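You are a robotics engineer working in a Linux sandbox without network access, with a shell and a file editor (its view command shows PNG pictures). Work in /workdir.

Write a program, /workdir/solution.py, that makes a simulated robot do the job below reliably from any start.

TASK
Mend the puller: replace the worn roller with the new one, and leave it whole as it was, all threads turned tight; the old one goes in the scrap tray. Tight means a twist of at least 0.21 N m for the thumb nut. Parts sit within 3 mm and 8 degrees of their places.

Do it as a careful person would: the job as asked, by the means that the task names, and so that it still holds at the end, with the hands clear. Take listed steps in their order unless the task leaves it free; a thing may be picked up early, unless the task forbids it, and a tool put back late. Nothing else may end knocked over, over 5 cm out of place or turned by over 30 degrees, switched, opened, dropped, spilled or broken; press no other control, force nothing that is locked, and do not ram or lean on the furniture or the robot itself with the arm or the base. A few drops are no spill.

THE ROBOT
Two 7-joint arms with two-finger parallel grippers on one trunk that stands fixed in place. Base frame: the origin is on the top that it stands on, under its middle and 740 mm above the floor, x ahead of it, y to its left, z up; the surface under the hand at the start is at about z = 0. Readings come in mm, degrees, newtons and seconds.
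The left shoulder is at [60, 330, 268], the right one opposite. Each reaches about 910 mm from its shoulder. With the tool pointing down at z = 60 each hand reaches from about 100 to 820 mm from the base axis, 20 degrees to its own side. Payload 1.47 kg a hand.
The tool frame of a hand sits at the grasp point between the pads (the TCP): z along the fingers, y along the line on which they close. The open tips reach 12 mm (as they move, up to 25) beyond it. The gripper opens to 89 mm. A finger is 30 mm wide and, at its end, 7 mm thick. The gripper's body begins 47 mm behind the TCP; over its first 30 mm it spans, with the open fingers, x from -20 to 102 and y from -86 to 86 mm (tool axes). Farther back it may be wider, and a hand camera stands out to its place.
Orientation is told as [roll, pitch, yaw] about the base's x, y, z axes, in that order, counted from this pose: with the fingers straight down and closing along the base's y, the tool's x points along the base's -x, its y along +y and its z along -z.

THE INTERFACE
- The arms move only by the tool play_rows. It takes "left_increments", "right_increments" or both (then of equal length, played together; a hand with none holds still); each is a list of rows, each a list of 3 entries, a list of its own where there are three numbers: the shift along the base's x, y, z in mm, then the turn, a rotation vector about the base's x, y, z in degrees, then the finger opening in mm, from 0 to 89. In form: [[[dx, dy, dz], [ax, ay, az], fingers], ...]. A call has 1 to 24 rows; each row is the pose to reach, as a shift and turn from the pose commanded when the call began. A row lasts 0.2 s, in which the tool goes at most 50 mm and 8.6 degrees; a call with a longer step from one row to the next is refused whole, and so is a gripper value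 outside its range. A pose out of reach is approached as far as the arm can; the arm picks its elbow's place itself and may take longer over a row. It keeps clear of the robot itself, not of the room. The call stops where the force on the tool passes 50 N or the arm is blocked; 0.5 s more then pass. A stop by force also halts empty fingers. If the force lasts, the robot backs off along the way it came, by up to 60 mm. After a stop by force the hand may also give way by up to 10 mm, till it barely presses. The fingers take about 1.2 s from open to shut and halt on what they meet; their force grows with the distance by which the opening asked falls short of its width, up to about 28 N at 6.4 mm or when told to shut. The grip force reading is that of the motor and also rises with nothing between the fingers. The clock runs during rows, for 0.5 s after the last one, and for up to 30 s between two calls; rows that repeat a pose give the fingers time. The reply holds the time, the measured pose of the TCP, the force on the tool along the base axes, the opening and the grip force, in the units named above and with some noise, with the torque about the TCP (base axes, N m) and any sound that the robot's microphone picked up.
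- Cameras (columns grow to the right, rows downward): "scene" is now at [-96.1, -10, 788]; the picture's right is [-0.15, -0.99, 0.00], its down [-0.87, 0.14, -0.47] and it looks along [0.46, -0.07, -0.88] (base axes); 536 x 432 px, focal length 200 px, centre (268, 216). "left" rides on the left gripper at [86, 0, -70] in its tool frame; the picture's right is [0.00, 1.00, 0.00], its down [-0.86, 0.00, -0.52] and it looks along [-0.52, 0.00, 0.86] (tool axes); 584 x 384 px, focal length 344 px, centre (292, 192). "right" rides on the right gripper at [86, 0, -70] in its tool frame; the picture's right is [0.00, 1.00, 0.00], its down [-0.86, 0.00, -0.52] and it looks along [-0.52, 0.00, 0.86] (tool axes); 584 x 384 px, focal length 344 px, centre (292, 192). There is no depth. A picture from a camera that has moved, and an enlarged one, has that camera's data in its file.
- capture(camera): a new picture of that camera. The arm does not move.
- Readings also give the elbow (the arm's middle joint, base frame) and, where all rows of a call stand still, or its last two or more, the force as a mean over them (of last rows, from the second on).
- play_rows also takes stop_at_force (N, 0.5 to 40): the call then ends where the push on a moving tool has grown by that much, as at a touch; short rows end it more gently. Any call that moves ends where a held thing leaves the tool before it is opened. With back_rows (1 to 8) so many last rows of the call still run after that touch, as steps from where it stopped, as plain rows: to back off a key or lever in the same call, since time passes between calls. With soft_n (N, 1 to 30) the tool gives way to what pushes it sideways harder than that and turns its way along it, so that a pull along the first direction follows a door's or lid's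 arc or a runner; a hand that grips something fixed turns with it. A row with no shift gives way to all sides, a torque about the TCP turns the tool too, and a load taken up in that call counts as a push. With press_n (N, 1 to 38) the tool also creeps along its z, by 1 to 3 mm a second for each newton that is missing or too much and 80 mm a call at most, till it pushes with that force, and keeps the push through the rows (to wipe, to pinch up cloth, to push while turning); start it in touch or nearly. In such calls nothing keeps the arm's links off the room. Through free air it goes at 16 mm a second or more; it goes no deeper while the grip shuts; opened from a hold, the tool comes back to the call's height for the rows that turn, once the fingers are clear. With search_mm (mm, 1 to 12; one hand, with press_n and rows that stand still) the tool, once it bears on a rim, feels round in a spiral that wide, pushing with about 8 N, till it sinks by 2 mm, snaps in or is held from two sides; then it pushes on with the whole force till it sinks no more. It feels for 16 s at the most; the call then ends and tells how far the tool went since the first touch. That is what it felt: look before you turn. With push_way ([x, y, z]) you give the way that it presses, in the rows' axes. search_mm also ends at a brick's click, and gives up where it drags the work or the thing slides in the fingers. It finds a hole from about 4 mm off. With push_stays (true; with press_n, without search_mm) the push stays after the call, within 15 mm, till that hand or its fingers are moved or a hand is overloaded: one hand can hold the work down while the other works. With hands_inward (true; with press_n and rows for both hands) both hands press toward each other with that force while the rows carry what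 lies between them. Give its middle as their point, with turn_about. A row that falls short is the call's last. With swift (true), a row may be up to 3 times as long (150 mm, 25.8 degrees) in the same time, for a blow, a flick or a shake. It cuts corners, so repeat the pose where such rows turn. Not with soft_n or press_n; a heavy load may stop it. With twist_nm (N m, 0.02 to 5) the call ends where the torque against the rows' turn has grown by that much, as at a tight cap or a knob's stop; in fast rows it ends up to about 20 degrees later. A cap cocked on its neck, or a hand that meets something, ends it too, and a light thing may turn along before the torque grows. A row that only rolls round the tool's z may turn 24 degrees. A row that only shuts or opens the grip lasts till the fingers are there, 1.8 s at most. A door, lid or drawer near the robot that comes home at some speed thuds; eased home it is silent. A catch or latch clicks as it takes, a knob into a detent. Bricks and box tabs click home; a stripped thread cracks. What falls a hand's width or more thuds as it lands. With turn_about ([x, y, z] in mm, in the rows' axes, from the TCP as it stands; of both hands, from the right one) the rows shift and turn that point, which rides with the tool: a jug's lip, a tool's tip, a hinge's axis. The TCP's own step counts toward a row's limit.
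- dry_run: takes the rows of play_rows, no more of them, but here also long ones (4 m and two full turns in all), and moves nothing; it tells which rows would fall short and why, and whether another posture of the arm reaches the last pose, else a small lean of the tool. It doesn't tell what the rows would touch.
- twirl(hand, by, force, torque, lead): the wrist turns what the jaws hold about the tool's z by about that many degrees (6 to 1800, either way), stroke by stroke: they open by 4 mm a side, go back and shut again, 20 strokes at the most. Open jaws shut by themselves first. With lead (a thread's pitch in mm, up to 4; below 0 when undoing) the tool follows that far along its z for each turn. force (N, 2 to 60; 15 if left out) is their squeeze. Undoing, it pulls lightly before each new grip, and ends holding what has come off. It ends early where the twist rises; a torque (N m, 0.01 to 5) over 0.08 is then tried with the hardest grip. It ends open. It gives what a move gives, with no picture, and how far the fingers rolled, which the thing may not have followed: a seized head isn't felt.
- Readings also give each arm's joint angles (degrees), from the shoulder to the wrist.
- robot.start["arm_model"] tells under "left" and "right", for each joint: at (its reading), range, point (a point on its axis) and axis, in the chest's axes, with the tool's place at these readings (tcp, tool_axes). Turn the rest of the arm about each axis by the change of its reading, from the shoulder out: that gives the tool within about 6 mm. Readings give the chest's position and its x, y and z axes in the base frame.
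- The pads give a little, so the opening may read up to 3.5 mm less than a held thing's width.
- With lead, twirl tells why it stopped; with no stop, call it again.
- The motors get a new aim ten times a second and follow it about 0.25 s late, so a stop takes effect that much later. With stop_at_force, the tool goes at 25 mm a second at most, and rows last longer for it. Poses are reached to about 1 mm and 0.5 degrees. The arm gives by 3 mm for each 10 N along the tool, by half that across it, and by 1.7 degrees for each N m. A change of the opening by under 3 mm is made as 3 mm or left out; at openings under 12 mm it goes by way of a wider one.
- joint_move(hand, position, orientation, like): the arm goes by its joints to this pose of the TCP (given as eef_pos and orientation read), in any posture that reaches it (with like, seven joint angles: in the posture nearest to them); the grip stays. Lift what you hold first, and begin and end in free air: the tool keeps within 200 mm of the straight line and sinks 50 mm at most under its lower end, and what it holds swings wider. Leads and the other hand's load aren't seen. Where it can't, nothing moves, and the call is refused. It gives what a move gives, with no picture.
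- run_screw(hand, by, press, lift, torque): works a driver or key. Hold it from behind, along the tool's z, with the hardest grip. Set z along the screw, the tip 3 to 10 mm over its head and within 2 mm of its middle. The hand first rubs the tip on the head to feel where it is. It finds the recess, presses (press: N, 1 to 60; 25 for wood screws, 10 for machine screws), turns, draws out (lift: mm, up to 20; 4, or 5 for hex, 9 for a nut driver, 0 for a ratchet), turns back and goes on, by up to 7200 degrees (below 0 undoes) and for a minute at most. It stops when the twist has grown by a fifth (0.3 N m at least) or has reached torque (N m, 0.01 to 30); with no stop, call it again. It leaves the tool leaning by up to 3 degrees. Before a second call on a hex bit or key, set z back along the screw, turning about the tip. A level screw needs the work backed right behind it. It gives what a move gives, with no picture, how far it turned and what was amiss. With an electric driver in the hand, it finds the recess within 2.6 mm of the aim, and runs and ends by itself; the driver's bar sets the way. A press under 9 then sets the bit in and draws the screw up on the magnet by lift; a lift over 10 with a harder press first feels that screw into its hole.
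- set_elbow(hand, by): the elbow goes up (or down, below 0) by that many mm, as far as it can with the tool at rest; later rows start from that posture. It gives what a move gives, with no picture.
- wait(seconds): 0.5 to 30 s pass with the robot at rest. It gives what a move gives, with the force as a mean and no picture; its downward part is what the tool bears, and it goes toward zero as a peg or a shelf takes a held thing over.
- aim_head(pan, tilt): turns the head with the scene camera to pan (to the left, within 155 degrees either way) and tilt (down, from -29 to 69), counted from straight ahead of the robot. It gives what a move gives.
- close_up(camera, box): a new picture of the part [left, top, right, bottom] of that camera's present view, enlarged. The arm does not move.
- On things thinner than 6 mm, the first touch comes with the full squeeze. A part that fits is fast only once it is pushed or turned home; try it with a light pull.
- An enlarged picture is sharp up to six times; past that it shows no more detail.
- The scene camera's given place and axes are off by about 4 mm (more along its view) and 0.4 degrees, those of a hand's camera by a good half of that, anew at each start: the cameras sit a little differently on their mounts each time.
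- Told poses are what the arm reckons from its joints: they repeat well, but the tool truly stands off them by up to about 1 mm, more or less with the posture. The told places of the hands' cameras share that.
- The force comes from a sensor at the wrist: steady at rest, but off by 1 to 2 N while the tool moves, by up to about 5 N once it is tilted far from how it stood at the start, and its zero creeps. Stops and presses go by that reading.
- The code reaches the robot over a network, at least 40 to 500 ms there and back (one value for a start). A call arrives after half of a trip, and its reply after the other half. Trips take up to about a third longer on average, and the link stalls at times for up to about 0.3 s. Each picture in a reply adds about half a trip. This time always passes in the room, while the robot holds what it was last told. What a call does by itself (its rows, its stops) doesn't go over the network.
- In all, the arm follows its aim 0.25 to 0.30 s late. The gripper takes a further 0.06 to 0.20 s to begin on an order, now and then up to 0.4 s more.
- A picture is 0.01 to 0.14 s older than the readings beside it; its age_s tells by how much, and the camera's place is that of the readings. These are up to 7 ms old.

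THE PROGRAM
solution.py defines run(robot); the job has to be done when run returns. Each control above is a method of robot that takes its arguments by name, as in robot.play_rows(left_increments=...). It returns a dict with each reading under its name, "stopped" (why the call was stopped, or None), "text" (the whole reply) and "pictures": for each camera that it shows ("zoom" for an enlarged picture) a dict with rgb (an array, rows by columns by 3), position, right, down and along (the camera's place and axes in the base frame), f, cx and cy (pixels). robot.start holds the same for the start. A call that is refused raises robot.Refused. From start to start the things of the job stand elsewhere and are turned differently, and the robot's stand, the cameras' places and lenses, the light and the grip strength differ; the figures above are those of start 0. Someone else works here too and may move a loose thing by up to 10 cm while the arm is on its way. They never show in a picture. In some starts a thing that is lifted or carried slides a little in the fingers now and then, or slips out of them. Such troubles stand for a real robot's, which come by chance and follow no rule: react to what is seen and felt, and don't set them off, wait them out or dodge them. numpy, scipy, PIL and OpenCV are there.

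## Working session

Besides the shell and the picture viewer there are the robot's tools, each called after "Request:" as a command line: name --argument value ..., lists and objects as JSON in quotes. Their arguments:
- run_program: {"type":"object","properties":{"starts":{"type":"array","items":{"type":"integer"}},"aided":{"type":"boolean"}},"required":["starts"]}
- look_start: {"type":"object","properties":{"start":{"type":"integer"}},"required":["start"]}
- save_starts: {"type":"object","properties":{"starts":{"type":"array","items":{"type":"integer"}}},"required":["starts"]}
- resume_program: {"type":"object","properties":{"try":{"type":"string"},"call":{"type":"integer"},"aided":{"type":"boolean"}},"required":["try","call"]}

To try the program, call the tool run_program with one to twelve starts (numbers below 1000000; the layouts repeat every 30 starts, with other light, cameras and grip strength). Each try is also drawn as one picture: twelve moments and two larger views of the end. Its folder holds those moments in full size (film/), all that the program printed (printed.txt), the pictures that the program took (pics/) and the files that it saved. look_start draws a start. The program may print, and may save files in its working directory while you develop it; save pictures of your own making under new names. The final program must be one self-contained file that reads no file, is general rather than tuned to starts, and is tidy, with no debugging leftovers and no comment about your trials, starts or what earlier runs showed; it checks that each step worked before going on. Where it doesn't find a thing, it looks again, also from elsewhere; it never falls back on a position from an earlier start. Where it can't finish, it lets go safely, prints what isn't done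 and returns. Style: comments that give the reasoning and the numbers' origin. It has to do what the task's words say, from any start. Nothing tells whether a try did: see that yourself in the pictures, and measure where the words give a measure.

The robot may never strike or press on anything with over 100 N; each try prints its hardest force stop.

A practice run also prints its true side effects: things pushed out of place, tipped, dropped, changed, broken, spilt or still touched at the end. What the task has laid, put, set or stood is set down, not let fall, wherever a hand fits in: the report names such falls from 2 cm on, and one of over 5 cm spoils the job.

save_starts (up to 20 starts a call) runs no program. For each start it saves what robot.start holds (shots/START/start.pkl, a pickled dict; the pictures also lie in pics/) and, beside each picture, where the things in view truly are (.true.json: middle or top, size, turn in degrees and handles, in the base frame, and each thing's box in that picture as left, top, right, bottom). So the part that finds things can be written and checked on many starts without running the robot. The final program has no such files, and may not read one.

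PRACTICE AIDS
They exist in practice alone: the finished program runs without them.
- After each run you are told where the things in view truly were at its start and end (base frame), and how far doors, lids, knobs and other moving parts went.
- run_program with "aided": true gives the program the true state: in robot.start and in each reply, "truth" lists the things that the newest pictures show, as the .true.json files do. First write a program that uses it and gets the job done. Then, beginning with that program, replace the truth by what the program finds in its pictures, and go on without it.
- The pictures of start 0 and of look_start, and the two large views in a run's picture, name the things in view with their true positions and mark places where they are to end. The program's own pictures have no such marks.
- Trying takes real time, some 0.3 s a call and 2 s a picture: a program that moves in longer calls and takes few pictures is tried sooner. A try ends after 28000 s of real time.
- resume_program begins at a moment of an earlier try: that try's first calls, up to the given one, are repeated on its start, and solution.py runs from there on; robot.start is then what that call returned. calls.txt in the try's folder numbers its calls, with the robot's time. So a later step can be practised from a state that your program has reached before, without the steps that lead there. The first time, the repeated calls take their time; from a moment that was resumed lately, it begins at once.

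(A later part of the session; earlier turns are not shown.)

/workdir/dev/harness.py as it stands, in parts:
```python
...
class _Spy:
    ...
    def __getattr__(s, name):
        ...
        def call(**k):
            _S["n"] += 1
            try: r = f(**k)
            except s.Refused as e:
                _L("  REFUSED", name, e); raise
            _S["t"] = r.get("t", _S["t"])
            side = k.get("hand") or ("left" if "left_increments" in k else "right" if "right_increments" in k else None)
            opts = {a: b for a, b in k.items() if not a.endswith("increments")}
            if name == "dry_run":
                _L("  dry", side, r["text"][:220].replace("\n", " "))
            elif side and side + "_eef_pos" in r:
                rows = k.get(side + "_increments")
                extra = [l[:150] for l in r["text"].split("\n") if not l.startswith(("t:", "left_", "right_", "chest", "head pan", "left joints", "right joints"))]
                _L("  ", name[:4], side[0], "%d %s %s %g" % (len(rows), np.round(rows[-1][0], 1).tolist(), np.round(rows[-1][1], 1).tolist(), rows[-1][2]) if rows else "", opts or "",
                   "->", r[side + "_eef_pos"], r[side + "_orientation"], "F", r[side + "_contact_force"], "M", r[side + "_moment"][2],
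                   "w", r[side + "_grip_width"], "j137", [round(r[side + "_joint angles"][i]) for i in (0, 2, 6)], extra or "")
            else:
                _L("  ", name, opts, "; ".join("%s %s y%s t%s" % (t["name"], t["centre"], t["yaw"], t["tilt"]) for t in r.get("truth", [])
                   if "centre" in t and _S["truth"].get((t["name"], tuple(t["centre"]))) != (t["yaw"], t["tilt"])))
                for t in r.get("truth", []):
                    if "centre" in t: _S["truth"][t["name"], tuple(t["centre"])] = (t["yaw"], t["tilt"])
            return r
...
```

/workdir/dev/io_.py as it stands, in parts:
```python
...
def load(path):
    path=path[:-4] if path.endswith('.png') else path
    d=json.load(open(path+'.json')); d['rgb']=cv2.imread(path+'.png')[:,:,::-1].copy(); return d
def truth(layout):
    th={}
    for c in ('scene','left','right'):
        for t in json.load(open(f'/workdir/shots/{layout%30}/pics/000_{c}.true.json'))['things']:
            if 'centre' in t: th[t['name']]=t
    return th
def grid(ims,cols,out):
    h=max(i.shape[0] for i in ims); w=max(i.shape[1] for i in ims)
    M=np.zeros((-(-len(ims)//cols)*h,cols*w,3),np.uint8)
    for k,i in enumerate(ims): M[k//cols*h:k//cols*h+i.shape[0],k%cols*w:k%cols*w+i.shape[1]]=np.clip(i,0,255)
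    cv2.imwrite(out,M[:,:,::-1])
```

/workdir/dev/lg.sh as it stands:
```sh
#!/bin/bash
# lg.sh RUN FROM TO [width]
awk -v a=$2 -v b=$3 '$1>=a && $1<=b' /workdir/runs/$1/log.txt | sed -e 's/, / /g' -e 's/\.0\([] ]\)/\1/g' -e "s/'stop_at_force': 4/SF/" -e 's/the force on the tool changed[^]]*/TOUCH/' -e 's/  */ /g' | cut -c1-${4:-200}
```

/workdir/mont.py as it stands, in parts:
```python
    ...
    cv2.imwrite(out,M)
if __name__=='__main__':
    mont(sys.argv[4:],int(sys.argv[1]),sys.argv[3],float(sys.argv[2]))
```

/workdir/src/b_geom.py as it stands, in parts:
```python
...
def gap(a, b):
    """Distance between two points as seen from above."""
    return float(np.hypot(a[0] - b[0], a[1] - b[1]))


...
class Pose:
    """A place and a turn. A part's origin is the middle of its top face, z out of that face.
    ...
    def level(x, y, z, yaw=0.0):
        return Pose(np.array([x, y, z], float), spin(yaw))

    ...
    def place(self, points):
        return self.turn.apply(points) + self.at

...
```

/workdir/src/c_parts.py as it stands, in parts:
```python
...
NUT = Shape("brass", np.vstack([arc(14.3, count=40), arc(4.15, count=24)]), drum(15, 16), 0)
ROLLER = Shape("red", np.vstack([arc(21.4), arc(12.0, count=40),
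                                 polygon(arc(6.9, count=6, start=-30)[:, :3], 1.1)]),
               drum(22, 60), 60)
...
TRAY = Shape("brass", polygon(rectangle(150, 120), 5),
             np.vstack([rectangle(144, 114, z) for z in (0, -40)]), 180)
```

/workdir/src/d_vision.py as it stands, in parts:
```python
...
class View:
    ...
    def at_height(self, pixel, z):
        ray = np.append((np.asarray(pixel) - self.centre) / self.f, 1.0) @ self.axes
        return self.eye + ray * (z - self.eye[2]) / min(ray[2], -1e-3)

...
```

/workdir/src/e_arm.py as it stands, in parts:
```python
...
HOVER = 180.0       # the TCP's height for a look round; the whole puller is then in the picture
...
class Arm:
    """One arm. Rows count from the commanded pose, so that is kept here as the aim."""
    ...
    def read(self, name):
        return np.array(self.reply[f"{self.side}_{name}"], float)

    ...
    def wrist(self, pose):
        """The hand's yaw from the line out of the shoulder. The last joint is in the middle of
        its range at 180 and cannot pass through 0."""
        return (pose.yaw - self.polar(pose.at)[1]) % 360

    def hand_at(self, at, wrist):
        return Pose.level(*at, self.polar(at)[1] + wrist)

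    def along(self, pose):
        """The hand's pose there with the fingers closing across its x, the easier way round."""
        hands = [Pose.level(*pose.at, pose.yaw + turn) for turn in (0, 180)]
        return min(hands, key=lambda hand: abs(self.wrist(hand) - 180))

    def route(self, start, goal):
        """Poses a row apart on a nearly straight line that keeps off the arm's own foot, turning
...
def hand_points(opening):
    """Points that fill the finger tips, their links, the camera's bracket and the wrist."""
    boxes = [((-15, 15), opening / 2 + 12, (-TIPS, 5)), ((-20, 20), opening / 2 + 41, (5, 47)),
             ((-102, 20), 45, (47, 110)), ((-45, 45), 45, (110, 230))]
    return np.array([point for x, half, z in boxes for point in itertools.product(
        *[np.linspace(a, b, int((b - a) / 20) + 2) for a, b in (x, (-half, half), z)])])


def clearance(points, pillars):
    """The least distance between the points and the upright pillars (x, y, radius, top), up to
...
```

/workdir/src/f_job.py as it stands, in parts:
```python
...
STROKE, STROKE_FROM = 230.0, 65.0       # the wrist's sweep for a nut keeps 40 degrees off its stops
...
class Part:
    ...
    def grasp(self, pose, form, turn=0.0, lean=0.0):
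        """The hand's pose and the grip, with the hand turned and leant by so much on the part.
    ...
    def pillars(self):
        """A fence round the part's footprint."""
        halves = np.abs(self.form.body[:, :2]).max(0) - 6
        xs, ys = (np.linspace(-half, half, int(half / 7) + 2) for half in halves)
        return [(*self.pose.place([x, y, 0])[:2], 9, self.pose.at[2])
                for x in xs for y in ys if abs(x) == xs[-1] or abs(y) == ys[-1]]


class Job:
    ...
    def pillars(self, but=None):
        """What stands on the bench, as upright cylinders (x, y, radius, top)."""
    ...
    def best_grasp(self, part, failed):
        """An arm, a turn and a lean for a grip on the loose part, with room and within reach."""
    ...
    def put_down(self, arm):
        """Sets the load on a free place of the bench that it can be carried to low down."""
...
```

View /tmp/m.png

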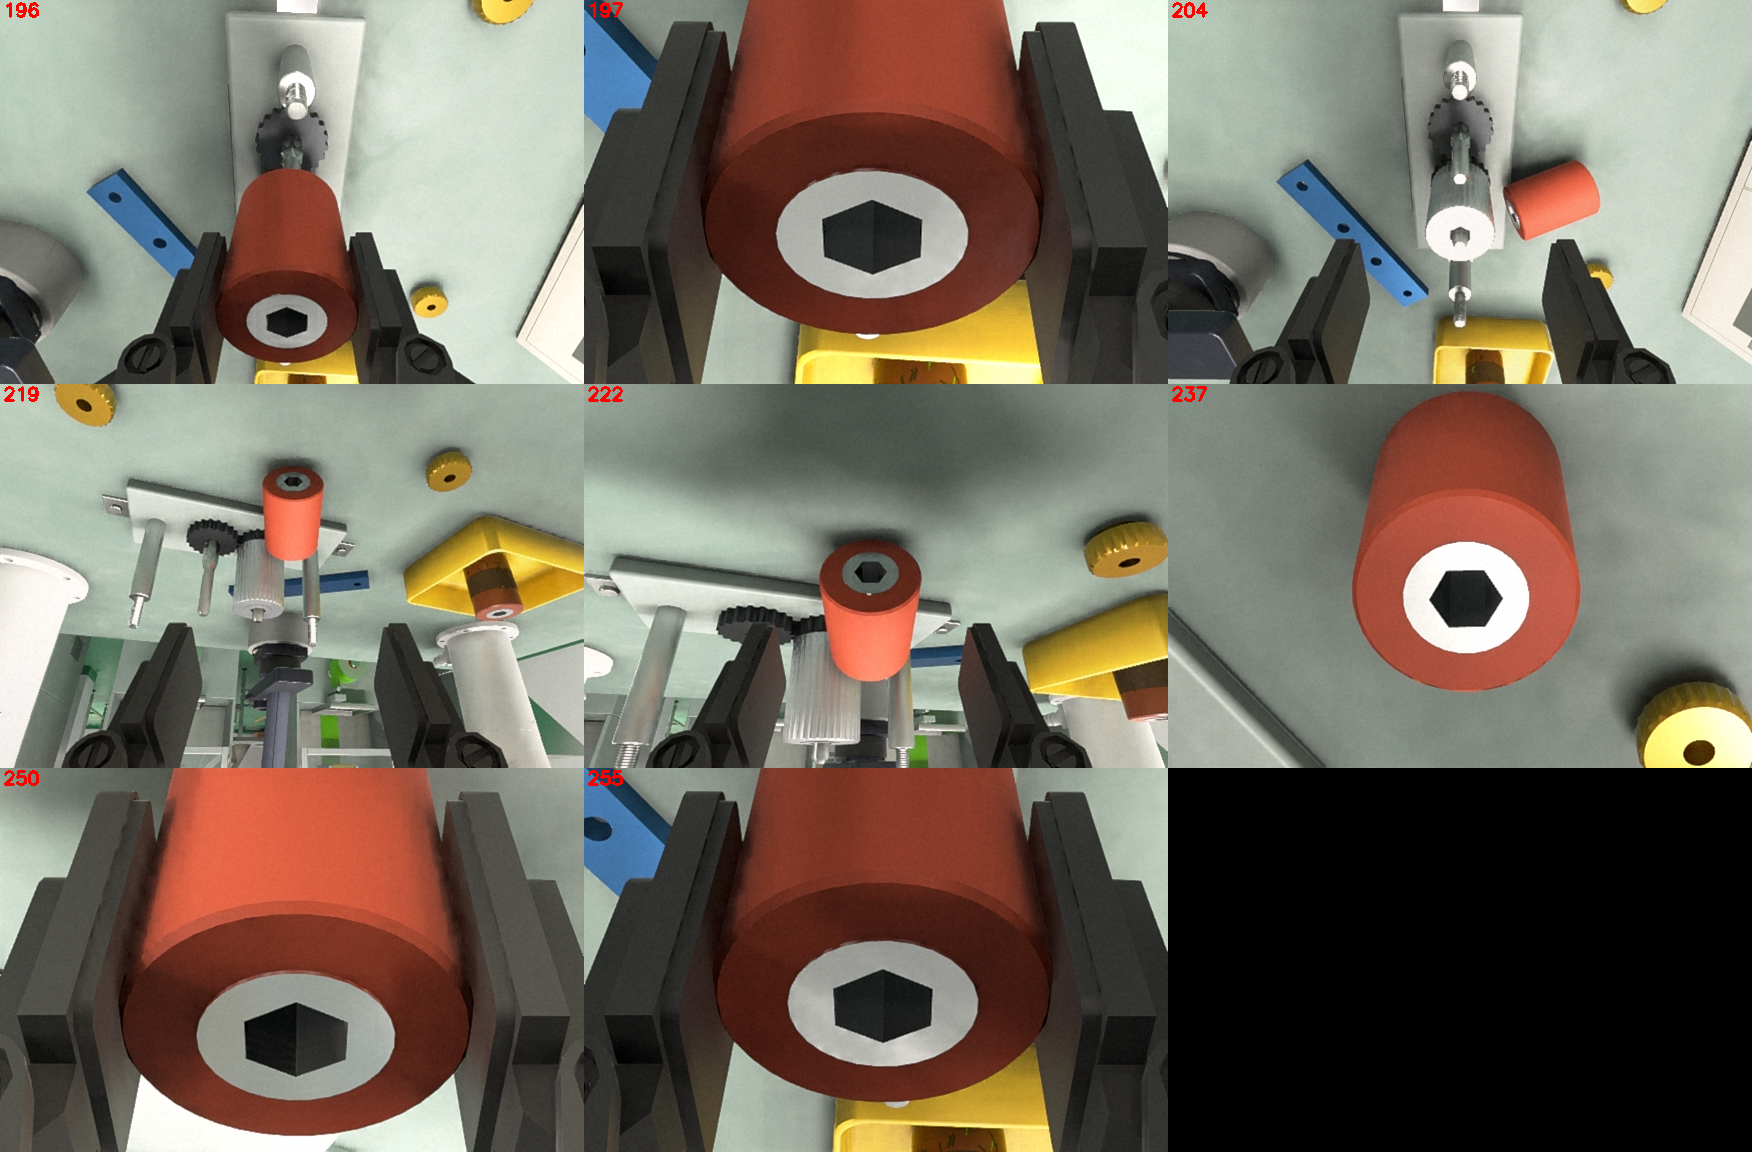

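```bash
cd /workdir; dev/lg.sh 019_start16 132 149 170 | grep -vE " land |<< sink"; dev/lg.sh 019_start16 190 300 150 | grep -E "best_grasp|capture.* t[0-9]|set_down|!!|fit BRIDGE.*q(0.[7-9]|1)|<< find|<< approach"; for s in 1 3 4 5 16; do grep -o "bearing bridge \[[^]]*89.0\] y[-0-9.]*" runs/019_start$s/log.txt | sed -n '1p;$p' | tr '\n' ' '; echo; done
```

```text
 132 262.9 play r 1 [0 0 38] [0 0 0] 0 {SF.0} -> [279.8 109.1 149.2] [0 0.1 -90.2] F [-0.4 -0.2 -1.5] M -0.01 w 30 j137 [-69 130 -36] 
 132 262.9 << draw_off ( right) = right
 132 262.9 << lift_off ( bridge) = right
 132 262.9 >> put_down ( right)
 133 262.9 dry right every row is in reach
 134 265.7 play r 7 [-100.3 -49.3 0] [-0 -0 28] 0 -> [179.1 59.6 148.4] [0 -0.3 -61.9] F [-0.3 -0.2 -1.8] M 0 w 30 j137 [-62 136 -39] 
 134 265.7 >> set_down ( right <180.00 60.00 27.00 y-62.1 t0.0>)
 135 270.9 play r 20 [-0 -0 -126.8] [0 0 0] 0 {SF.0} -> [179.4 60.4 43.1] [0 -0.3 -62] F [-0.1 0.1 -1.4] M -0.01 w 30 j137 [-62 136 -57] ["stopped in row 4 (right hand): 
 136 271.7 play r 1 [-0 0 0] [0 0 0] 0 -> [179.4 60.6 43.2] [0 -0.3 -62] F [-0.2 0.1 -1.4] M -0.01 w 30 j137 [-62 136 -57] 
 137 272.8 play r 18 [-0 -0 -21.1] [0 0 0] 0 {SF.0} -> [180.2 60.9 42.9] [0 -0.2 -62] F [-0.6 0.1 -1] M 0 w 30 j137 [-62 136 -57] ["stopped in row 3 (right hand): TOUCH]
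 137 272.8 << set_down ( right <180.00 60.00 27.00 y-62.1 t0.0>) = False
 138 272.8 dry right every row is in reach
 139 274.7 play r 6 [0 0 106.1] [0 0 -0] 0 -> [179.8 59.6 148.7] [0 -0.3 -62] F [-0.3 0 -1.2] M -0.01 w 30 j137 [-55 129 -38] 
 140 278.5 play r 16 [119.9 -120.5 0.1] [0.2 -0.1 -114.6] 0 -> [299.8 -60.5 148.4] [0.2 0.1 -176.6] F [-0.2 0.2 -1.5] M -0.01 w 30 j137 [-88 138 59] 
 140 278.5 >> set_down ( right <300.00 -60.00 27.00 y-176.6 t0.0>)
 141 283.2 play r 20 [-0 -0 -126.8] [0 0 0] 0 {SF.0} -> [299.1 -59.5 57.2] [0.3 0.1 -176.5] F [-0.7 -0.6 0.5] M -0.03 w 30 j137 [-82 130 47] ["stopped in row 3 (right han
 142 284 play r 1 [-0.1 -0.1 0] [0 0 0] 0 -> [299 -60.4 57.1] [0.2 0.1 -176.4] F [-0.4 0.6 -0.3] M -0.01 w 30 j137 [-82 130 47] 
 143 284.9 play r 18 [-0 -0 -35.2] [0 0 0] 0 {SF.0} -> [299 -60.8 57.1] [0.3 0.1 -176.5] F [-0.7 -0.2 -0.9] M -0.01 w 30 j137 [-82 130 48] ["stopped in row 1 (right hand)
 143 284.9 << set_down ( right <300.00 -60.00 27.00 y-176.6 t0.0>) = False
 144 284.9 dry right every row is in reach
 145 286.7 play r 5 [0 -0 91.9] [-0 -0 0] 0 -> [299.4 -60.5 148.9] [0.3 0.1 -176.5] F [-0.2 0.2 -1.7] M -0.01 w 30 j137 [-87 136 59] 
 146 290.5 play r 16 [40.9 280.7 0] [0.1 0.4 104.5] 0 -> [340.5 220.1 147.9] [0 -0.2 -72] F [-0.3 0.1 -1.8] M 0 w 30 j137 [-94 149 -56] 
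 146 290.5 >> set_down ( right <340.00 220.00 27.00 y-72 t0.0>)
 147 298.8 play r 20 [-0 -0 -126.7] [0 0 0] 0 {SF.0} -> [339.9 220.3 26.9] [0 -0.1 -72.3] F [-0.2 0.2 -0.1] M -0.01 w 30 j137 [-95 152 -60] ["stopped in row 20 (right han
 148 300 play r 1 [0 0 0] [0 0 0] 50 -> [342.8 219.9 26.9] [0.4 -0.1 -72.4] F [2.9 1.2 -1.3] M 0.02 w 50.4 j137 [-95 152 -60] 
 149 301.6 play r 5 [0 -0 153.1] [-0 -0 -0] 50 -> [340.1 219.8 179.4] [0.1 -0.1 -72.3] F [-0.4 0.4 0.2] M 0 w 50.4 j137 [-93 146 -56] 
 149 301.6 << set_down ( right <340.00 220.00 27.00 y-72 t0.0>) = True
 149 301.6 >> scrap ( worn roller)
 149 301.6 >> fetch ( worn roller)
 149 301.6 >> lift_off ( worn roller)
 149 301.6 >> reach_down ( worn roller -90.01)
 190 372.4 capture {'camera': 'right'} new roller [280 133 52] y-30 t0
 199 388.1 << best_grasp ( bridge ()) = (left 180 30)
 202 394.3 fit BRIDGE <339.96 220.45 10.00 y-72.2 t0.0> q1.00 
 205 401 fit BRIDGE <339.73 221.06 10.00 y-72.3 t0.0> q0.89 
 206 402.1 << approach ( left bridge 180 30) = True
 211 414.3 >> set_down ( left <147.86 12.89 31.15 y58.6 t30.0>)
 214 425.3 << set_down ( left <147.86 12.89 31.15 y58.6 t30.0>) = True
 220 442 << best_grasp ( bridge ()) = (right 180 -30)
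 224 453.1 capture {'camera': 'right'} bearing bridge [140 -1 5] y-122 t0
 224 453.1 fit BRIDGE <140.94 -0.83 10.00 y58.1 t0.0> q0.99 
 227 460.6 fit BRIDGE <140.70 -1.43 10.00 y58 t0.0> q1.00 
 228 461.7 << approach ( right bridge 180 -30) = True
 233 470.9 >> set_down ( right <184.24 94.49 31.15 y-106.3 t30.0>)
 236 482.1 << set_down ( right <184.24 94.49 31.15 y-106.3 t30.0>) = True
 237 482.1 << best_grasp ( bridge ()) = (right 0 0)
 239 483.9 capture {'camera': 'right'} bearing bridge [179 81 5] y-106 t0; thumb nut [133 81 8] y-70 t0
 239 483.9 fit BRIDGE <179.85 80.43 10.00 y-106.3 t0.0> q1.00 
 242 489.9 fit BRIDGE <179.53 80.47 10.00 y-106.3 t0.0> q1.00 
 243 490.9 << approach ( right bridge 0 0) = True
 248 497.6 capture {'camera': 'right'} bearing bridge [178 81 5] y-107 t0; thumb nut [120 81 8] y-70 t0
 248 497.6 fit BRIDGE <178.84 80.70 10.00 y-106.7 t0.0> q0.99 
 249 499.6 !! go Dropped (bridge)
 249 499.6 !! offer Dropped (bridge)
 249 499.6 !! fit_bridge Dropped (bridge)
 253 503.7 capture {'camera': 'right'} bearing bridge [189 80 5] y-111 t0
 261 519.2 fit BRIDGE <189.18 78.96 10.00 y69.1 t0.0> q1.00 
 261 519.2 << find ( bridge None (BRIDGE) 10.00 fn) = (BRIDGE <189.18 78.96 10.00 y69.1 t0.0>)
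 265 526.1 << best_grasp ( bridge ()) = (left 180 45)
 268 537.7 fit BRIDGE <189.02 79.25 10.00 y69.1 t0.0> q0.99 
 271 546.1 fit BRIDGE <189.03 78.66 10.00 y69.1 t0.0> q0.98 
 272 547.2 << approach ( left bridge 180 45) = True
 277 559 >> set_down ( left <454.73 -119.13 30.28 y178 t45.0>)
 280 570.1 << set_down ( left <454.73 -119.13 30.28 y178 t45.0>) = True
 286 589.2 << best_grasp ( bridge ()) = (right 0 0)
 291 599.4 capture {'camera': 'right'} bearing bridge [481 -120 5] y178 t0; film puller leaflet [545 166 133] y-106 t0
 291 599.4 fit BRIDGE <482.20 -120.55 10.00 y178.3 t0.0> q1.00 
 294 606.2 fit BRIDGE <481.82 -120.68 10.00 y178.3 t0.0> q0.99 
 295 607.3 << approach ( right bridge 0 0) = True
 298 612.1 fit BRIDGE <481.44 -120.92 10.00 y178.4 t0.0> q0.98 
bearing bridge [330.0, 10.0, 89.0] y-90.0 bearing bridge [330.0, 10.0, 89.0] y-90.0 
bearing bridge [180.0, 110.0, 89.0] y-90.0 bearing bridge [181.0, 110.0, 89.0] y-90.0 
bearing bridge [230.0, 110.0, 89.0] y-90.0 bearing bridge [229.0, 110.0, 89.0] y-90.0 
bearing bridge [280.0, 10.0, 89.0] y-90.0 bearing bridge [280.0, 11.0, 89.0] y-90.0 
bearing bridge [280.0, 110.0, 89.0] y-90.0 bearing bridge [279.0, 111.0, 89.0] y-90.0 
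```

View /workdir/runs/019_start16/film.png

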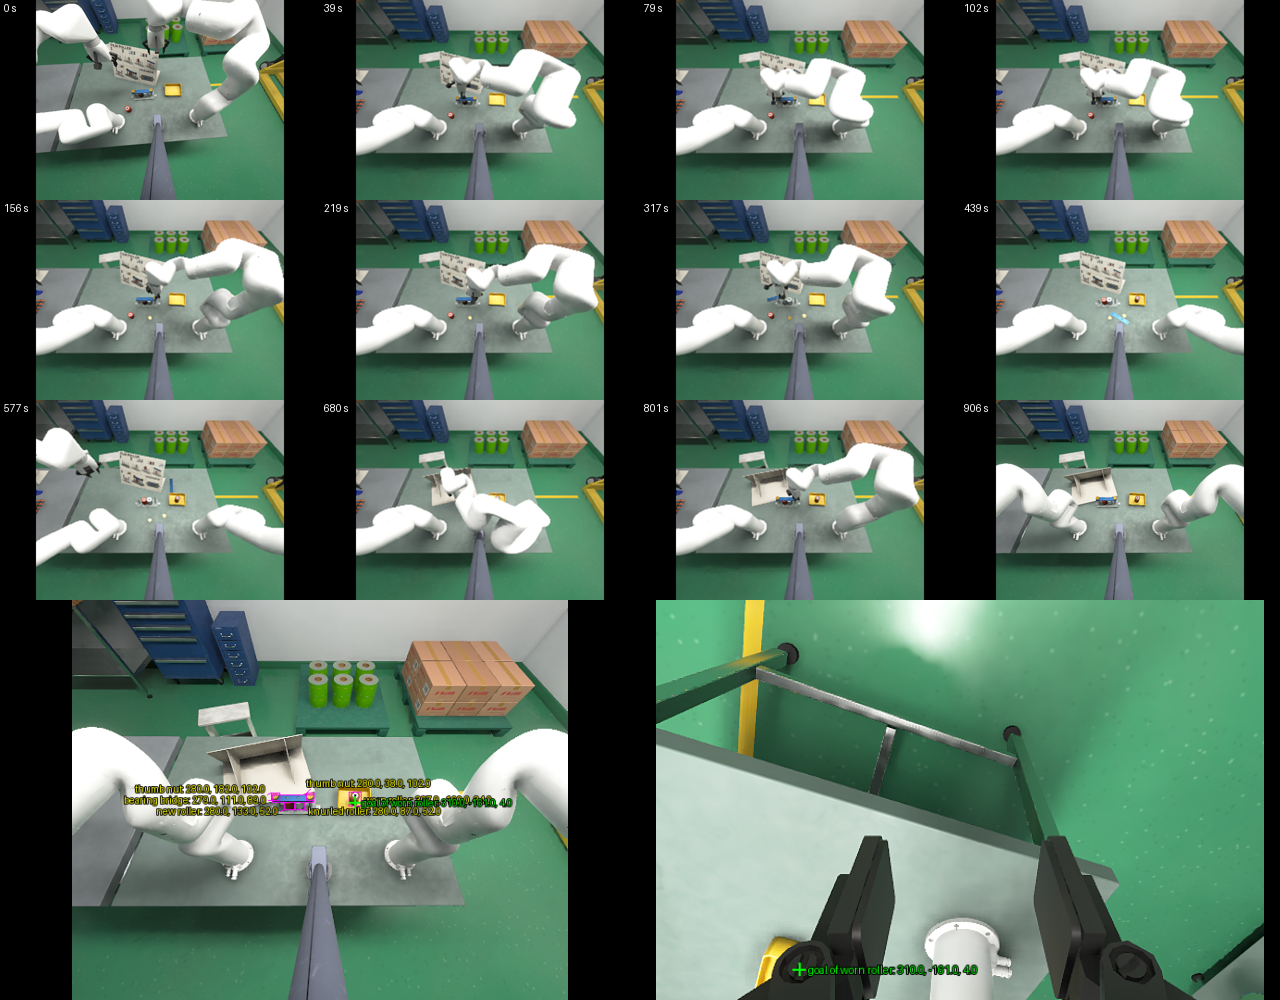

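```bash
cd /workdir; cat runs/019_start16/printed.txt; ls runs/019_start16/film; grep -n "leaflet" runs/019_start16/log.txt | sed 's/  */ /g; s/, / /g' | cut -c1-260; dev/lg.sh 019_start16 272 312 190 | grep -vE " land |<< sink|fit |<< look|close_up|dry "
```

```text
The puller is mended.
t=906 calls=449
00_0s.png
01_39s.png
02_79s.png
03_102s.png
04_156s.png
05_219s.png
06_317s.png
07_439s.png
08_577s.png
09_680s.png
10_801s.png
11_906s.png
19: 11 22.1 << find_leaflet (view) = <453.00 204.00 0.00 y-109.2 t0.0>
46: 19 35.8 capture {'camera': 'right'} film puller leaflet [533.0 168.0 133.0] y-109.0 t0; scrap tray [310.0 -160.0 20.0] y-94.0 t0
571: 291 599.4 capture {'camera': 'right'} bearing bridge [481.0 -120.0 5.0] y178.0 t0; film puller leaflet [545.0 166.0 133.0] y-106.0 t0
598: 303 621.6 capture {'camera': 'right'} bearing bridge [279.0 109.0 121.0] y-90.0 t1; film puller leaflet [438.0 260.0 26.0] y-75.0 t118
 272 547.2 play l 1 [-0 -0.6 -0.1] [-0 0.1 -0] 50 -> [167.6 22.3 65.9] [0.2 45.1 -110.7] F [0.3 1 0.3] M 0 w 49.6 j137 [86 -2 164] 
 272 547.2 << approach ( left bridge 180 45) = True
 273 550.6 play l 6 [12.6 33 -35.3] [0 0 0] 50 {SF.0} -> [180.5 54.8 30.5] [0.2 45.1 -110.7] F [-0.2 0.6 0.3] M -0.03 w 49.6 j137 [84 -3 165] 
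 274 552 play l 1 [0 0 0] [0 0 0] 0 -> [180.4 54.8 30.5] [-0.2 45 -110.9] F [0.1 1.1 0.4] M 0.03 w 30 j137 [84 -3 165] 
 274 552 << pick ( bridge) = left
 274 552 >> put_down ( left)
 276 554.6 play l 7 [-0 0 121.9] [0 -0 -0] 0 -> [180.2 55 152.3] [-0.1 45 -110.9] F [0.1 0.9 -0.9] M -0.01 w 30 j137 [84 -2 159] 
 277 559 play l 19 [274.6 -174.2 -0] [-0 0 -71.1] 0 -> [455.1 -119.3 152.2] [0 44.8 178] F [0 0.7 -1.6] M -0.06 w 30 j137 [68 -13 107] 
 277 559 >> set_down ( left <454.73 -119.13 30.28 y178 t45.0>)
 278 567.1 play l 20 [-0 -0 -127] [0 0 0] 0 {SF.0} -> [454.6 -119.7 30.4] [0 44.9 178] F [1 0.7 0] M -0.08 w 30 j137 [70 -15 127] ["stopped in row 18 (left hand): TOUCH]
 279 568.5 play l 1 [0 0 0] [0 0 0] 50 -> [454.6 -119.6 30.4] [0 44.9 178] F [0.7 0.9 0.1] M -0.09 w 49.6 j137 [70 -15 127] 
 280 570.1 play l 5 [-0 0 149.6] [-0 -0 0] 50 -> [454.3 -118.9 179.4] [0 44.8 178] F [0 0.8 -0.1] M -0.07 w 49.6 j137 [67 -11 103] 
 280 570.1 << set_down ( left <454.73 -119.13 30.28 y178 t45.0>) = True
 280 570.1 >> pick ( bridge)
 281 571.8 play l 5 [-0 0 150.2] [-0 -0 0] 50 -> [454.7 -119 329.8] [-0.1 44.9 177.9] F [0.3 0.7 0.1] M -0.06 w 49.6 j137 [66 -7 83] 
 282 577.2 play l 24 [-111 547.6 0] [-8.3 24.8 40.5] 50 -> [343.8 428.5 330.4] [0.1 19.1 -141] F [0.4 1.2 0.1] M -0.02 w 49.6 j137 [38 -28 60] 
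 283 581.5 play l 18 [-133 315.2 0] [-15.9 11.3 30.6] 50 -> [210.5 743.4 330.1] [0.1 0 -110] F [0.5 0.8 0.5] M 0.01 w 49.6 j137 [34 -63 41] 
 284 586.2 join l {'hand': 'left' 'position': [210.58886306329424 743.4647531457997 329.99999999999994] 'orientation': [0 0 -109.99999999999999] 'like': [-170 0 100 100 0 80 0]} -> [210 743.
 285 589.2 join r {'hand': 'right' 'position': [210.58886306329424 -743.4647531457997 329.99999999999994] 'orientation': [0 0 109.99999999999999] 'like': [-70 0 0 100 0 80 0]} -> [210.4 -743
 286 589.2 << best_grasp ( bridge ()) = (right 0 0)
 286 589.2 >> approach ( right bridge 0 0)
 287 594.9 play r 24 [248.1 526.2 -26.7] [0 0 60.4] 64 -> [458.4 -216.6 303.5] [0.3 0.1 170.6] F [-0.3 0.1 0.1] M 0 w 63.6 j137 [-39 47 13] 
 288 596.9 play r 3 [21.1 96.7 -3.3] [0 0 7.6] 64 -> [480.5 -121.7 299] [0.2 -0.1 177.9] F [-0.2 0.2 0.1] M 0.01 w 63.6 j137 [-37 61 26] 
 289 598.3 play r 4 [-0.2 0.3 -119.7] [0.1 -0 0] 64 -> [479.7 -120.7 179.9] [0.2 -0.1 178] F [-0.5 0.1 0.2] M 0.01 w 63.6 j137 [-33 61 34] 
 290 599.4 play r 1 [0 0 0] [0 0 0] 50 -> [479.7 -120.6 179.4] [0 -0.1 178] F [-0.1 -0.1 -0.1] M -0.01 w 49.6 j137 [-33 61 33] 
 291 599.4 capture {'camera': 'right'} bearing bridge [481 -120 5] y178 t0; film puller leaflet [545 166 133] y-106 t0
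 292 601.5 play r 1 [2.4 0.1 0] [0.1 -0 0.3] 50 -> [482 -120 180.9] [0 -0.1 178.5] F [-0.2 0.1 0.2] M 0.01 w 49.6 j137 [-36 64 34] 
 293 606.2 play r 3 [-0 -0 -103.2] [0 0 0] 50 {SF.0} -> [481.6 -120.2 77] [0 -0.1 178.5] F [0 0.1 0] M 0 w 49.6 j137 [-26 53 47] 
 294 606.2 capture {'camera': 'right'} 
 295 607.3 play r 1 [-0.3 -0.3 0] [-0 -0 -0.1] 50 -> [481.7 -120.3 77.2] [0 -0.1 178.5] F [-0.2 0.4 0] M 0 w 49.6 j137 [-26 53 47] 
 295 607.3 << approach ( right bridge 0 0) = True
 296 610.7 play r 7 [-0 -0 -50.1] [0 0 0] 50 {SF.0} -> [481.8 -120.6 26.5] [0 -0.1 178.5] F [-0.2 -0.1 0.1] M 0 w 49.6 j137 [-19 45 52] 
 297 612.1 play r 1 [0 0 0] [0 0 0] 0 -> [482 -120.5 26.6] [0 -0.1 178.5] F [-0.3 -0.2 0.1] M -0.01 w 30 j137 [-19 45 52] 
 297 612.1 << pick ( bridge) = right
 297 612.1 << fetch ( bridge) = right
 298 612.1 capture {'camera': 'right'} 
 298 612.1 << in_hand ( right) = (<-0.43 0.16 -16.71 y-0.1 t0.1> <481.04 -120.74 26.71 y178.5 t0.1>)
 299 615.1 play r 11 [0 0 201.7] [0 0 0] 0 -> [481.1 -121.2 228.7] [0 -0.1 178.5] F [-0.2 -0.1 -1.7] M 0 w 30 j137 [-37 64 28] 
 300 619.1 play r 17 [-201.4 229.8 0] [0 -0 91.6] 0 -> [280.7 109.4 228.8] [-0.3 0.1 -90] F [-0.1 -0.1 -1.2] M 0.01 w 30 j137 [-7 76 -15] 
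 301 620.8 play r 5 [-0.1 -0.1 -80] [-0 -0.1 0] 0 -> [279.6 109.4 148.3] [-0.3 0.1 -90] F [-0.6 0 -1.4] M 0 w 30 j137 [1 67 -9] 
 302 621.6 play r 1 [0.2 -0.1 -5.9] [-0 -0.1 0] 0 -> [280.6 109.3 143.3] [0.2 0.1 -90] F [-0.4 0.1 -0.9] M 0 w 30 j137 [2 66 -9] 
 303 621.6 capture {'camera': 'right'} bearing bridge [279 109 121] y-90 t1; film puller leaflet [438 260 26] y-75 t118
 303 621.6 << in_hand ( right) = (<-0.49 0.14 -16.71 y-0.3 t0.1> <279.83 108.30 142.80 y-90.1 t0.2>)
 303 621.6 << offer ( bridge) = <280.57 109.63 110.71 y-90 t0.0>
 303 621.6 >> lower ( <280.57 109.63 110.71 y-90 t0.0> 30 3 ([0.87 0.5 0. 0. 0. 0. ] [0. 1. 0. 0. 0. 0.] [-0.87 0.5 0. 0. 0. 0. ] [-0.87 -0.5 0. 0. 0. 0. ] [-0. -1. 0. 0. 0. 0.] [ 0.87 -0.5 
 304 622.6 play r 1 [0.2 0.5 0] [-0 0.1 0] 0 -> [280.1 109 142.8] [0.2 0 -90] F [0 0 -1.2] M 0.01 w 30 j137 [2 66 -8] 
 305 627.1 play r 19 [-0 -0 -35.1] [0 0 0] 0 {SF.0} -> [280 110.2 111.4] [0.2 0.1 -90] F [-0.1 -0.3 0.6] M 0.01 w 30 j137 [6 61 -6] ["stopped in row 19 (right hand): TOUCH]
 306 628.4 play r 1 [0 0 0] [0 0 0] 50 -> [280.6 109.6 111.2] [0.2 0.2 -90] F [0 0.2 0.2] M 0.01 w 50.4 j137 [6 61 -6] 
 307 629.4 play r 2 [0 -0 68.6] [0 0 -0] 50 -> [280 109.7 179.8] [0.2 0.2 -90] F [-0.3 0 0] M 0 w 50.4 j137 [-1 69 -12] 
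 307 629.4 >> check_seated ( bridge)
 307 629.4 >> inspect ( bridge)
 308 630.2 play r 1 [0.4 -0.6 0.1] [-0.1 0.2 -0] 50 -> [281.1 109.6 179.6] [-0.1 0 -90] F [-0.3 0.2 -0.3] M -0.01 w 50.4 j137 [-1 69 -12] 
 309 630.2 capture {'camera': 'right'} bearing bridge [279 111 89] y-90 t0
 309 630.2 << height_on_pins ( view bridge) = -0.47
 309 630.2 << inspect ( bridge) = -0.47
 309 630.2 >> screw_on ( thumb nut)
 309 630.2 >> offer ( thumb nut)
 309 630.2 >> fetch ( thumb nut)
 309 630.2 >> pick ( thumb nut)
 310 630.2 << best_grasp ( thumb nut ()) = (right 0 0)
 310 630.2 >> approach ( right thumb nut 0 0)
 311 632.4 play r 5 [-140.7 -29.6 0.1] [-0 -0 -11] 50 -> [140.3 79.7 180.2] [-0.2 0.2 -101.1] F [0 -0.1 0.1] M 0 w 50.4 j137 [6 69 -18] 
 312 632.4 capture {'camera': 'right'} 
 312 632.4 << approach ( right thumb nut 0 0) = False
```

```bash
cd /workdir; cat dev/io_.py; python - <<'E'
exec(open('/workdir/dev/v.py').read())
import pickle,json
for s in range(30):
    f=glob.glob(f'/workdir/shots/{s}/pics/*scene*.true.json')[0]
    t=json.load(open(f))
    if s==0: print(json.dumps(t)[:900])
    t=t if isinstance(t,list) else t.get('things',t)
    d={}
    for e in t: d.setdefault(e['name'],e)
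    print(s,' | '.join('%s %s y%s'%(k[:6],[int(v) for v in d[k]['centre'][:2]],int(d[k]['yaw'])) for k in ('bearing bridge','scrap tray','new roller','film puller leaflet') if k in d and 'centre' in d[k]))
st=pickle.load(open('/workdir/shots/0/start.pkl','rb')); print(st['arm_model']['right'])
E
```

```text
import json,cv2,numpy as np,glob,os,sys
def load(path):
    path=path[:-4] if path.endswith('.png') else path
    d=json.load(open(path+'.json')); d['rgb']=cv2.imread(path+'.png')[:,:,::-1].copy(); return d
def truth(layout):
    th={}
    for c in ('scene','left','right'):
        for t in json.load(open(f'/workdir/shots/{layout%30}/pics/000_{c}.true.json'))['things']:
            if 'centre' in t: th[t['name']]=t
    return th
def grid(ims,cols,out):
    h=max(i.shape[0] for i in ims); w=max(i.shape[1] for i in ims)
    M=np.zeros((-(-len(ims)//cols)*h,cols*w,3),np.uint8)
    for k,i in enumerate(ims): M[k//cols*h:k//cols*h+i.shape[0],k%cols*w:k%cols*w+i.shape[1]]=np.clip(i,0,255)
    cv2.imwrite(out,M[:,:,::-1])
{"time_s": 0.0, "things": [{"name": "knurled roller", "centre": [330.0, -13.0, 52.0], "size": [44.0, 43.0, 60.0], "yaw": -90.0, "tilt": 0, "foot_top_z": [22.0, 82.0], "box": [248, 208, 258, 217]}, {"name": "new roller", "centre": [221.0, -89.0, 30.0], "size": [44.0, 43.0, 60.0], "yaw": -5.0, "tilt": 0, "foot_top_z": [0.0, 60.0], "box": [269, 225, 281, 240]}, {"name": "bearing bridge", "centre": [330.0, 10.0, 89.0], "size": [172.0, 30.0, 10.0], "yaw": -90.0, "tilt": 0, "foot_top_z": [84.0, 94.0], "box": [225, 200, 268, 212]}, {"name": "thumb nut", "centre": [330.0, 82.0, 102.0], "size": [30.0, 30.0, 16.0], "yaw": -90.0, "tilt": 0, "foot_top_z": [94.0, 110.0], "box": [224, 202, 232, 210]}, {"name": "thumb nut", "centre": [330.0, -62.0, 102.0], "size": [30.0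, 30.0, 16.0], "yaw": -90.0, "tilt": 0, "foot_top_z": [94.0, 110.0], "box": [260, 198, 268, 205]}, {"name": "worn roller", "centre": [3
0 bearin [330, 10] y-90 | new ro [221, -89] y-5 | film p [624, 37] y-96
1 bearin [330, 10] y-90 | new ro [417, 193] y-138 | film p [617, -67] y-99
2 bearin [330, 110] y-90 | new ro [129, 198] y114 | film p [574, -11] y-87
3 bearin [180, 110] y-90 | new ro [75, 83] y-113 | film p [482, -9] y-84
4 bearin [230, 110] y-90 | new ro [238, 278] y167 | film p [546, 137] y-86
5 bearin [280, 10] y-90 | new ro [147, -3] y-35 | film p [523, 17] y-81
6 bearin [230, 10] y-90 | new ro [346, 89] y-91 | film p [555, -30] y-90
7 bearin [230, 60] y-90 | new ro [119, 133] y-68 | film p [497, -73] y-80
8 bearin [280, 60] y-90 | new ro [233, 251] y120 | film p [579, -42] y-91
9 bearin [280, 10] y-90 | new ro [222, 196] y32 | film p [507, 53] y-95
10 bearin [280, -90] y-90 | new ro [138, 65] y122 | film p [545, -56] y-74
11 bearin [230, 60] y-90 | new ro [276, 317] y-110 | film p [524, 141] y-80
12 bearin [330, -40] y-90 | new ro [435, -41] y-122 | film p [650, 32] y-90
13 bearin [330, -40] y-90 | new ro [380, 119] y108 | film p [620, -5] y-81
14 bearin [280, 10] y-90 | new ro [142, 114] y-132 | film p [598, -72] y-91
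15 bearin [230, 60] y-90 | new ro [119, 32] y168 | film p [513, 18] y-99
16 bearin [280, 110] y-90 | new ro [154, 236] y-115 | film p [533, 168] y-109
17 bearin [280, 60] y-90 | new ro [178, 235] y-61 | film p [593, 32] y-92
18 bearin [230, 10] y-90 | new ro [237, 185] y34 | film p [503, 117] y-104
19 bearin [280, 60] y-90 | new ro [160, 118] y18 | film p [548, 19] y-73
20 bearin [330, 60] y-90 | new ro [180, 148] y28 | film p [627, 38] y-83
21 bearin [330, 110] y-90 | new ro [255, 229] y-33 | film p [604, 50] y-73
22 bearin [280, 10] y-90 | new ro [276, 210] y-101 | film p [483, 62] y-96
23 bearin [330, 60] y-90 | new ro [325, 265] y-120 | film p [633, -10] y-93
24 bearin [280, -40] y-90 | new ro [234, 140] y26 | film p [541, 11] y-86
25 bearin [330, 10] y-90 | new ro [213, 221] y155 | film p [493, 113] y-85
26 bearin [330, 60] y-90 | new ro [237, 207] y-43 | film p [629, -65] y-88
27 bearin [330, 10] y-90 | new ro [230, 68] y-116 | film p [539, 77] y-74
28 bearin [280, 10] y-90 | new ro [345, 281] y-57 | film p [551, -45] y-73
29 bearin [230, 10] y-90 | new ro [122, 80] y156 | film p [509, 6] y-105
{'at': [64.43, -29.01, -24.96, 116.68, -11.93, 90.1, -137.78], 'range': [[-175.0, 175.0], [-116.0, 118.0], [-175.0, 175.0], [-3.0, 181.0], [-175.0, 175.0], [-95.0, 178.0], [-175.0, 175.0]], 'point': [[60.0, -330.0, 0.0], [60.0, -330.0, 0.0], [-1.3, -458.2, 256.3], [36.6, -430.2, 279.4], [300.7, -211.5, 355.3], [300.7, -211.5, 355.3], [356.9, -160.7, 258.2]], 'axis': [[0.0, 0.0, 1.0], [-0.9021, 0.4316, 0.0], [-0.2093, -0.4375, 0.8745], [-0.6585, 0.7242, 0.2047], [0.7399, 0.6727, 0.0002], [-0.6727, 0.7399, -0.002], [0.0002, -0.0026, -1.0]], 'slides': [False, False, False, False, False, False, False], 'tcp': [357.0, -161.0, 108.4], 'tool_axes': [[-1.0, -0.001, -0.0002], [-0.001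, 1.0, -0.0026], [0.0002, -0.0026, -1.0]]}
```

```bash
cd /workdir; cat > dev/plan.py <<'E'
exec(open('/workdir/dev/v.py').read())
import pickle,time
class Fake:
    class Refused(Exception): pass
    def __init__(s,n): s.start=pickle.load(open(f'/workdir/shots/{n}/start.pkl','rb'))
class A(Arm):
    def reaches(self,goals): return all(np.linalg.norm(g.place([0,0,247])-self.shoulder)<720 and gap(g.at,self.shoulder)>170 for g in goals)
    def park(self,swivel=0): pass
    def go(self,*goals):
        for g in goals: self.trail+=self.route(self.aim,g); self.aim=g; self.reply=dict(self.reply); self.reply[self.side+'_joint angles']=[0]*6+[self.sign*(self.wrist(g)-180)]
    def sink(self,goal,*a,**k): self.aim=goal; return 0
    def fingers(self,o): self.load=None; self.opening=o
    def rise(self,z=HOVER): self.aim=self.aim.at_height(z)
    @property
    def pose(self): return self.aim if hasattr(self,'aim') else Arm.pose.fget(self)
def job_for(n):
    t=truth(n); r=Fake(n); j=Job(r); j.arms=[A(r,'left'),A(r,'right')]; j.main=j.arms[1]
    for a in j.arms: a.trail=[]
    c=t['bearing bridge']['centre']; j.puller=Pose.level(c[0],c[1],94,90)
    j.tray.form=TRAY; j.tray.pose=Pose.level(c[0]+30,c[1]-270,40,-92)
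    c=t['new roller']['centre']; j.new.form=ROLLER; j.new.pose=Pose.level(c[0],c[1],60,t['new roller']['yaw'])
    l=t['film puller leaflet']; j.leaflet=Pose.level(*l['centre'][:2],0,l['yaw'])*Pose.level(0,-87,0)
    return j
def P(p): return (int((520-p[1])*0.4),int((680-p[0])*0.4))
def show(j,txt):
    im=np.full((290,416,3),255,np.uint8)
    for x,y,r,top in j.pillars(): cv2.circle(im,P((x,y)),int(r*0.4),(int(200-top*0.6),)*3,-1)
    for p in j.main.trail: cv2.circle(im,P(p.at),1,(255,0,0) if p.at[2]>185 else (0,0,255),-1)
    for i,t in enumerate(txt): cv2.putText(im,t,(3,14+14*i),0,0.42,(0,120,0),1)
    return im
if __name__=='__main__':
    ims=[]
    for n in (map(int,sys.argv[1:]) if sys.argv[1:] else range(30)):
        j=job_for(n); arm=j.main; txt=[str(n)]; t0=time.time()
        for part in j.nuts+[j.bridge]:
            seat=j.puller*part.seat
            h=arm.hand_at(seat.at,STROKE_FROM+STROKE) if part.shape is NUT else arm.along(seat)
            hand,grip=part.grasp(h,part.shape); arm.go(hand.at_height(149)); arm.trail=[] if part is j.nuts[0] else arm.trail
            arm.load=grip; arm.opening=0
            try: j.put_down(arm)
            except Failure as e: txt.append('FAIL'); continue
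            pil=j.pillars(part); hand=arm.aim.at_height(27)
            txt[0]+=' | %d %d'%(clearance(np.array(part.pillars())[:,:3]*[1,1,0],pil)-6,clearance(hand.place(hand_points(50)),pil))
        g=[]
        for part in [j.new,j.bridge]+j.nuts:
            try: a,turn,lean=j.best_grasp(part,[]); g.append('%s%d'%(a.side[0],lean))
            except Exception as e: g.append('X')
            keep=part.pose; part.pose=None; part.keep=keep
        for part in [j.new,j.bridge]+j.nuts: part.pose=part.keep
        txt.append(' '.join(g)); print(txt,'%.1fs'%(time.time()-t0)); ims.append(show(j,txt))
    grid(ims,5 if len(ims)>12 else 4,'/tmp/m.png')
E
python dev/plan.py; python -c "
import sys; sys.path.insert(0,'dev')
from io_ import *
print(truth(16)['film puller leaflet'])"
```

```text
['0 | 68 37 | 53 44 | 64 18', 'r0 r0 r0 r0'] 1.8s
['1 | 88 37 | 65 23 | 47 17', 'r0 r0 r0 r0'] 1.7s
['2 | 88 34 | 69 27 | 28 6', 'r0 r0 r0 r0'] 1.7s
['3 | 51 17 | 45 17 | 25 2', 'r0 r0 r0 r0'] 2.4s
['4 | 61 26 | 66 17 | 34 14', 'r0 r0 r0 r0'] 2.3s
['5 | 63 23 | 35 27 | 21 -1', 'r0 r0 r0 r0'] 2.1s
['6 | 62 25 | 69 40 | 27 5', 'r0 r0 r0 r0'] 2.1s
['7 | 59 32 | 45 1 | 24 2', 'r0 r0 r0 r0'] 2.1s
['8 | 72 27 | 54 35 | 56 22', 'r0 r0 r0 r0'] 1.7s
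['9 | 75 24 | 74 22 | 33 11', 'r0 r0 r0 r0'] 1.8s
['10 | 62 41 | 56 30 | 34 14', 'r0 r0 r0 r0'] 1.7s
['11 | 53 29 | 61 33 | 47 13', 'r0 r0 r0 r0'] 2.0s
['12 | 88 37 | 55 25 | 57 25', 'r0 r0 r0 r0'] 1.5s
['13 | 88 37 | 64 24 | 82 31', 'r0 r0 r0 r0'] 1.7s
['14 | 61 33 | 54 25 | 57 22', 'r0 r0 r0 r0'] 1.7s
['15 | 54 24 | 47 11 | 21 6', 'r30 r0 r0 r0'] 2.1s
['16 | 72 26 | 76 28 | 22 -5', 'r0 r0 r0 r0'] 1.8s
['17 | 72 26 | 55 26 | 56 22', 'r0 r0 r0 r0'] 1.7s
['18 | 62 43 | 58 8 | 23 2', 'r0 r0 r0 r0'] 2.2s
['19 | 71 24 | 52 14 | 31 4', 'r0 r0 r0 r0'] 1.8s
['20 | 88 26 | 51 24 | 49 17', 'r0 r0 r0 r0'] 1.6s
['21 | 89 33 | 62 29 | 28 15', 'r0 r0 r0 r0'] 1.5s
['22 | 72 27 | 74 22 | 20 -1', 'r0 r0 r0 r0'] 1.6s
['23 | 88 37 | 77 26 | 48 17', 'r0 r0 r0 r0'] 1.5s
['24 | 74 22 | 60 38 | 38 18', 'r0 r0 r0 r0'] 1.6s
['25 | 88 37 | 65 23 | 20 23', 'r0 r0 r0 r0'] 1.6s
['26 | 88 26 | 77 26 | 49 17', 'r0 r0 r0 r0'] 1.4s
['27 | 89 27 | 65 24 | 22 15', 'r0 r0 r0 r0'] 1.6s
['28 | 72 27 | 74 22 | 25 4', 'r0 r0 r0 r0'] 1.6s
['29 | 58 27 | 52 39 | 27 2', 'r0 r0 r0 r0'] 1.7s
{'name': 'film puller leaflet', 'centre': [533.0, 168.0, 133.0], 'size': [420.0, 193.0, 265.0], 'yaw': -109.0, 'tilt': 0, 'foot_top_z': [0.0, 265.0], 'box': [249, 0, 584, 379]}
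```

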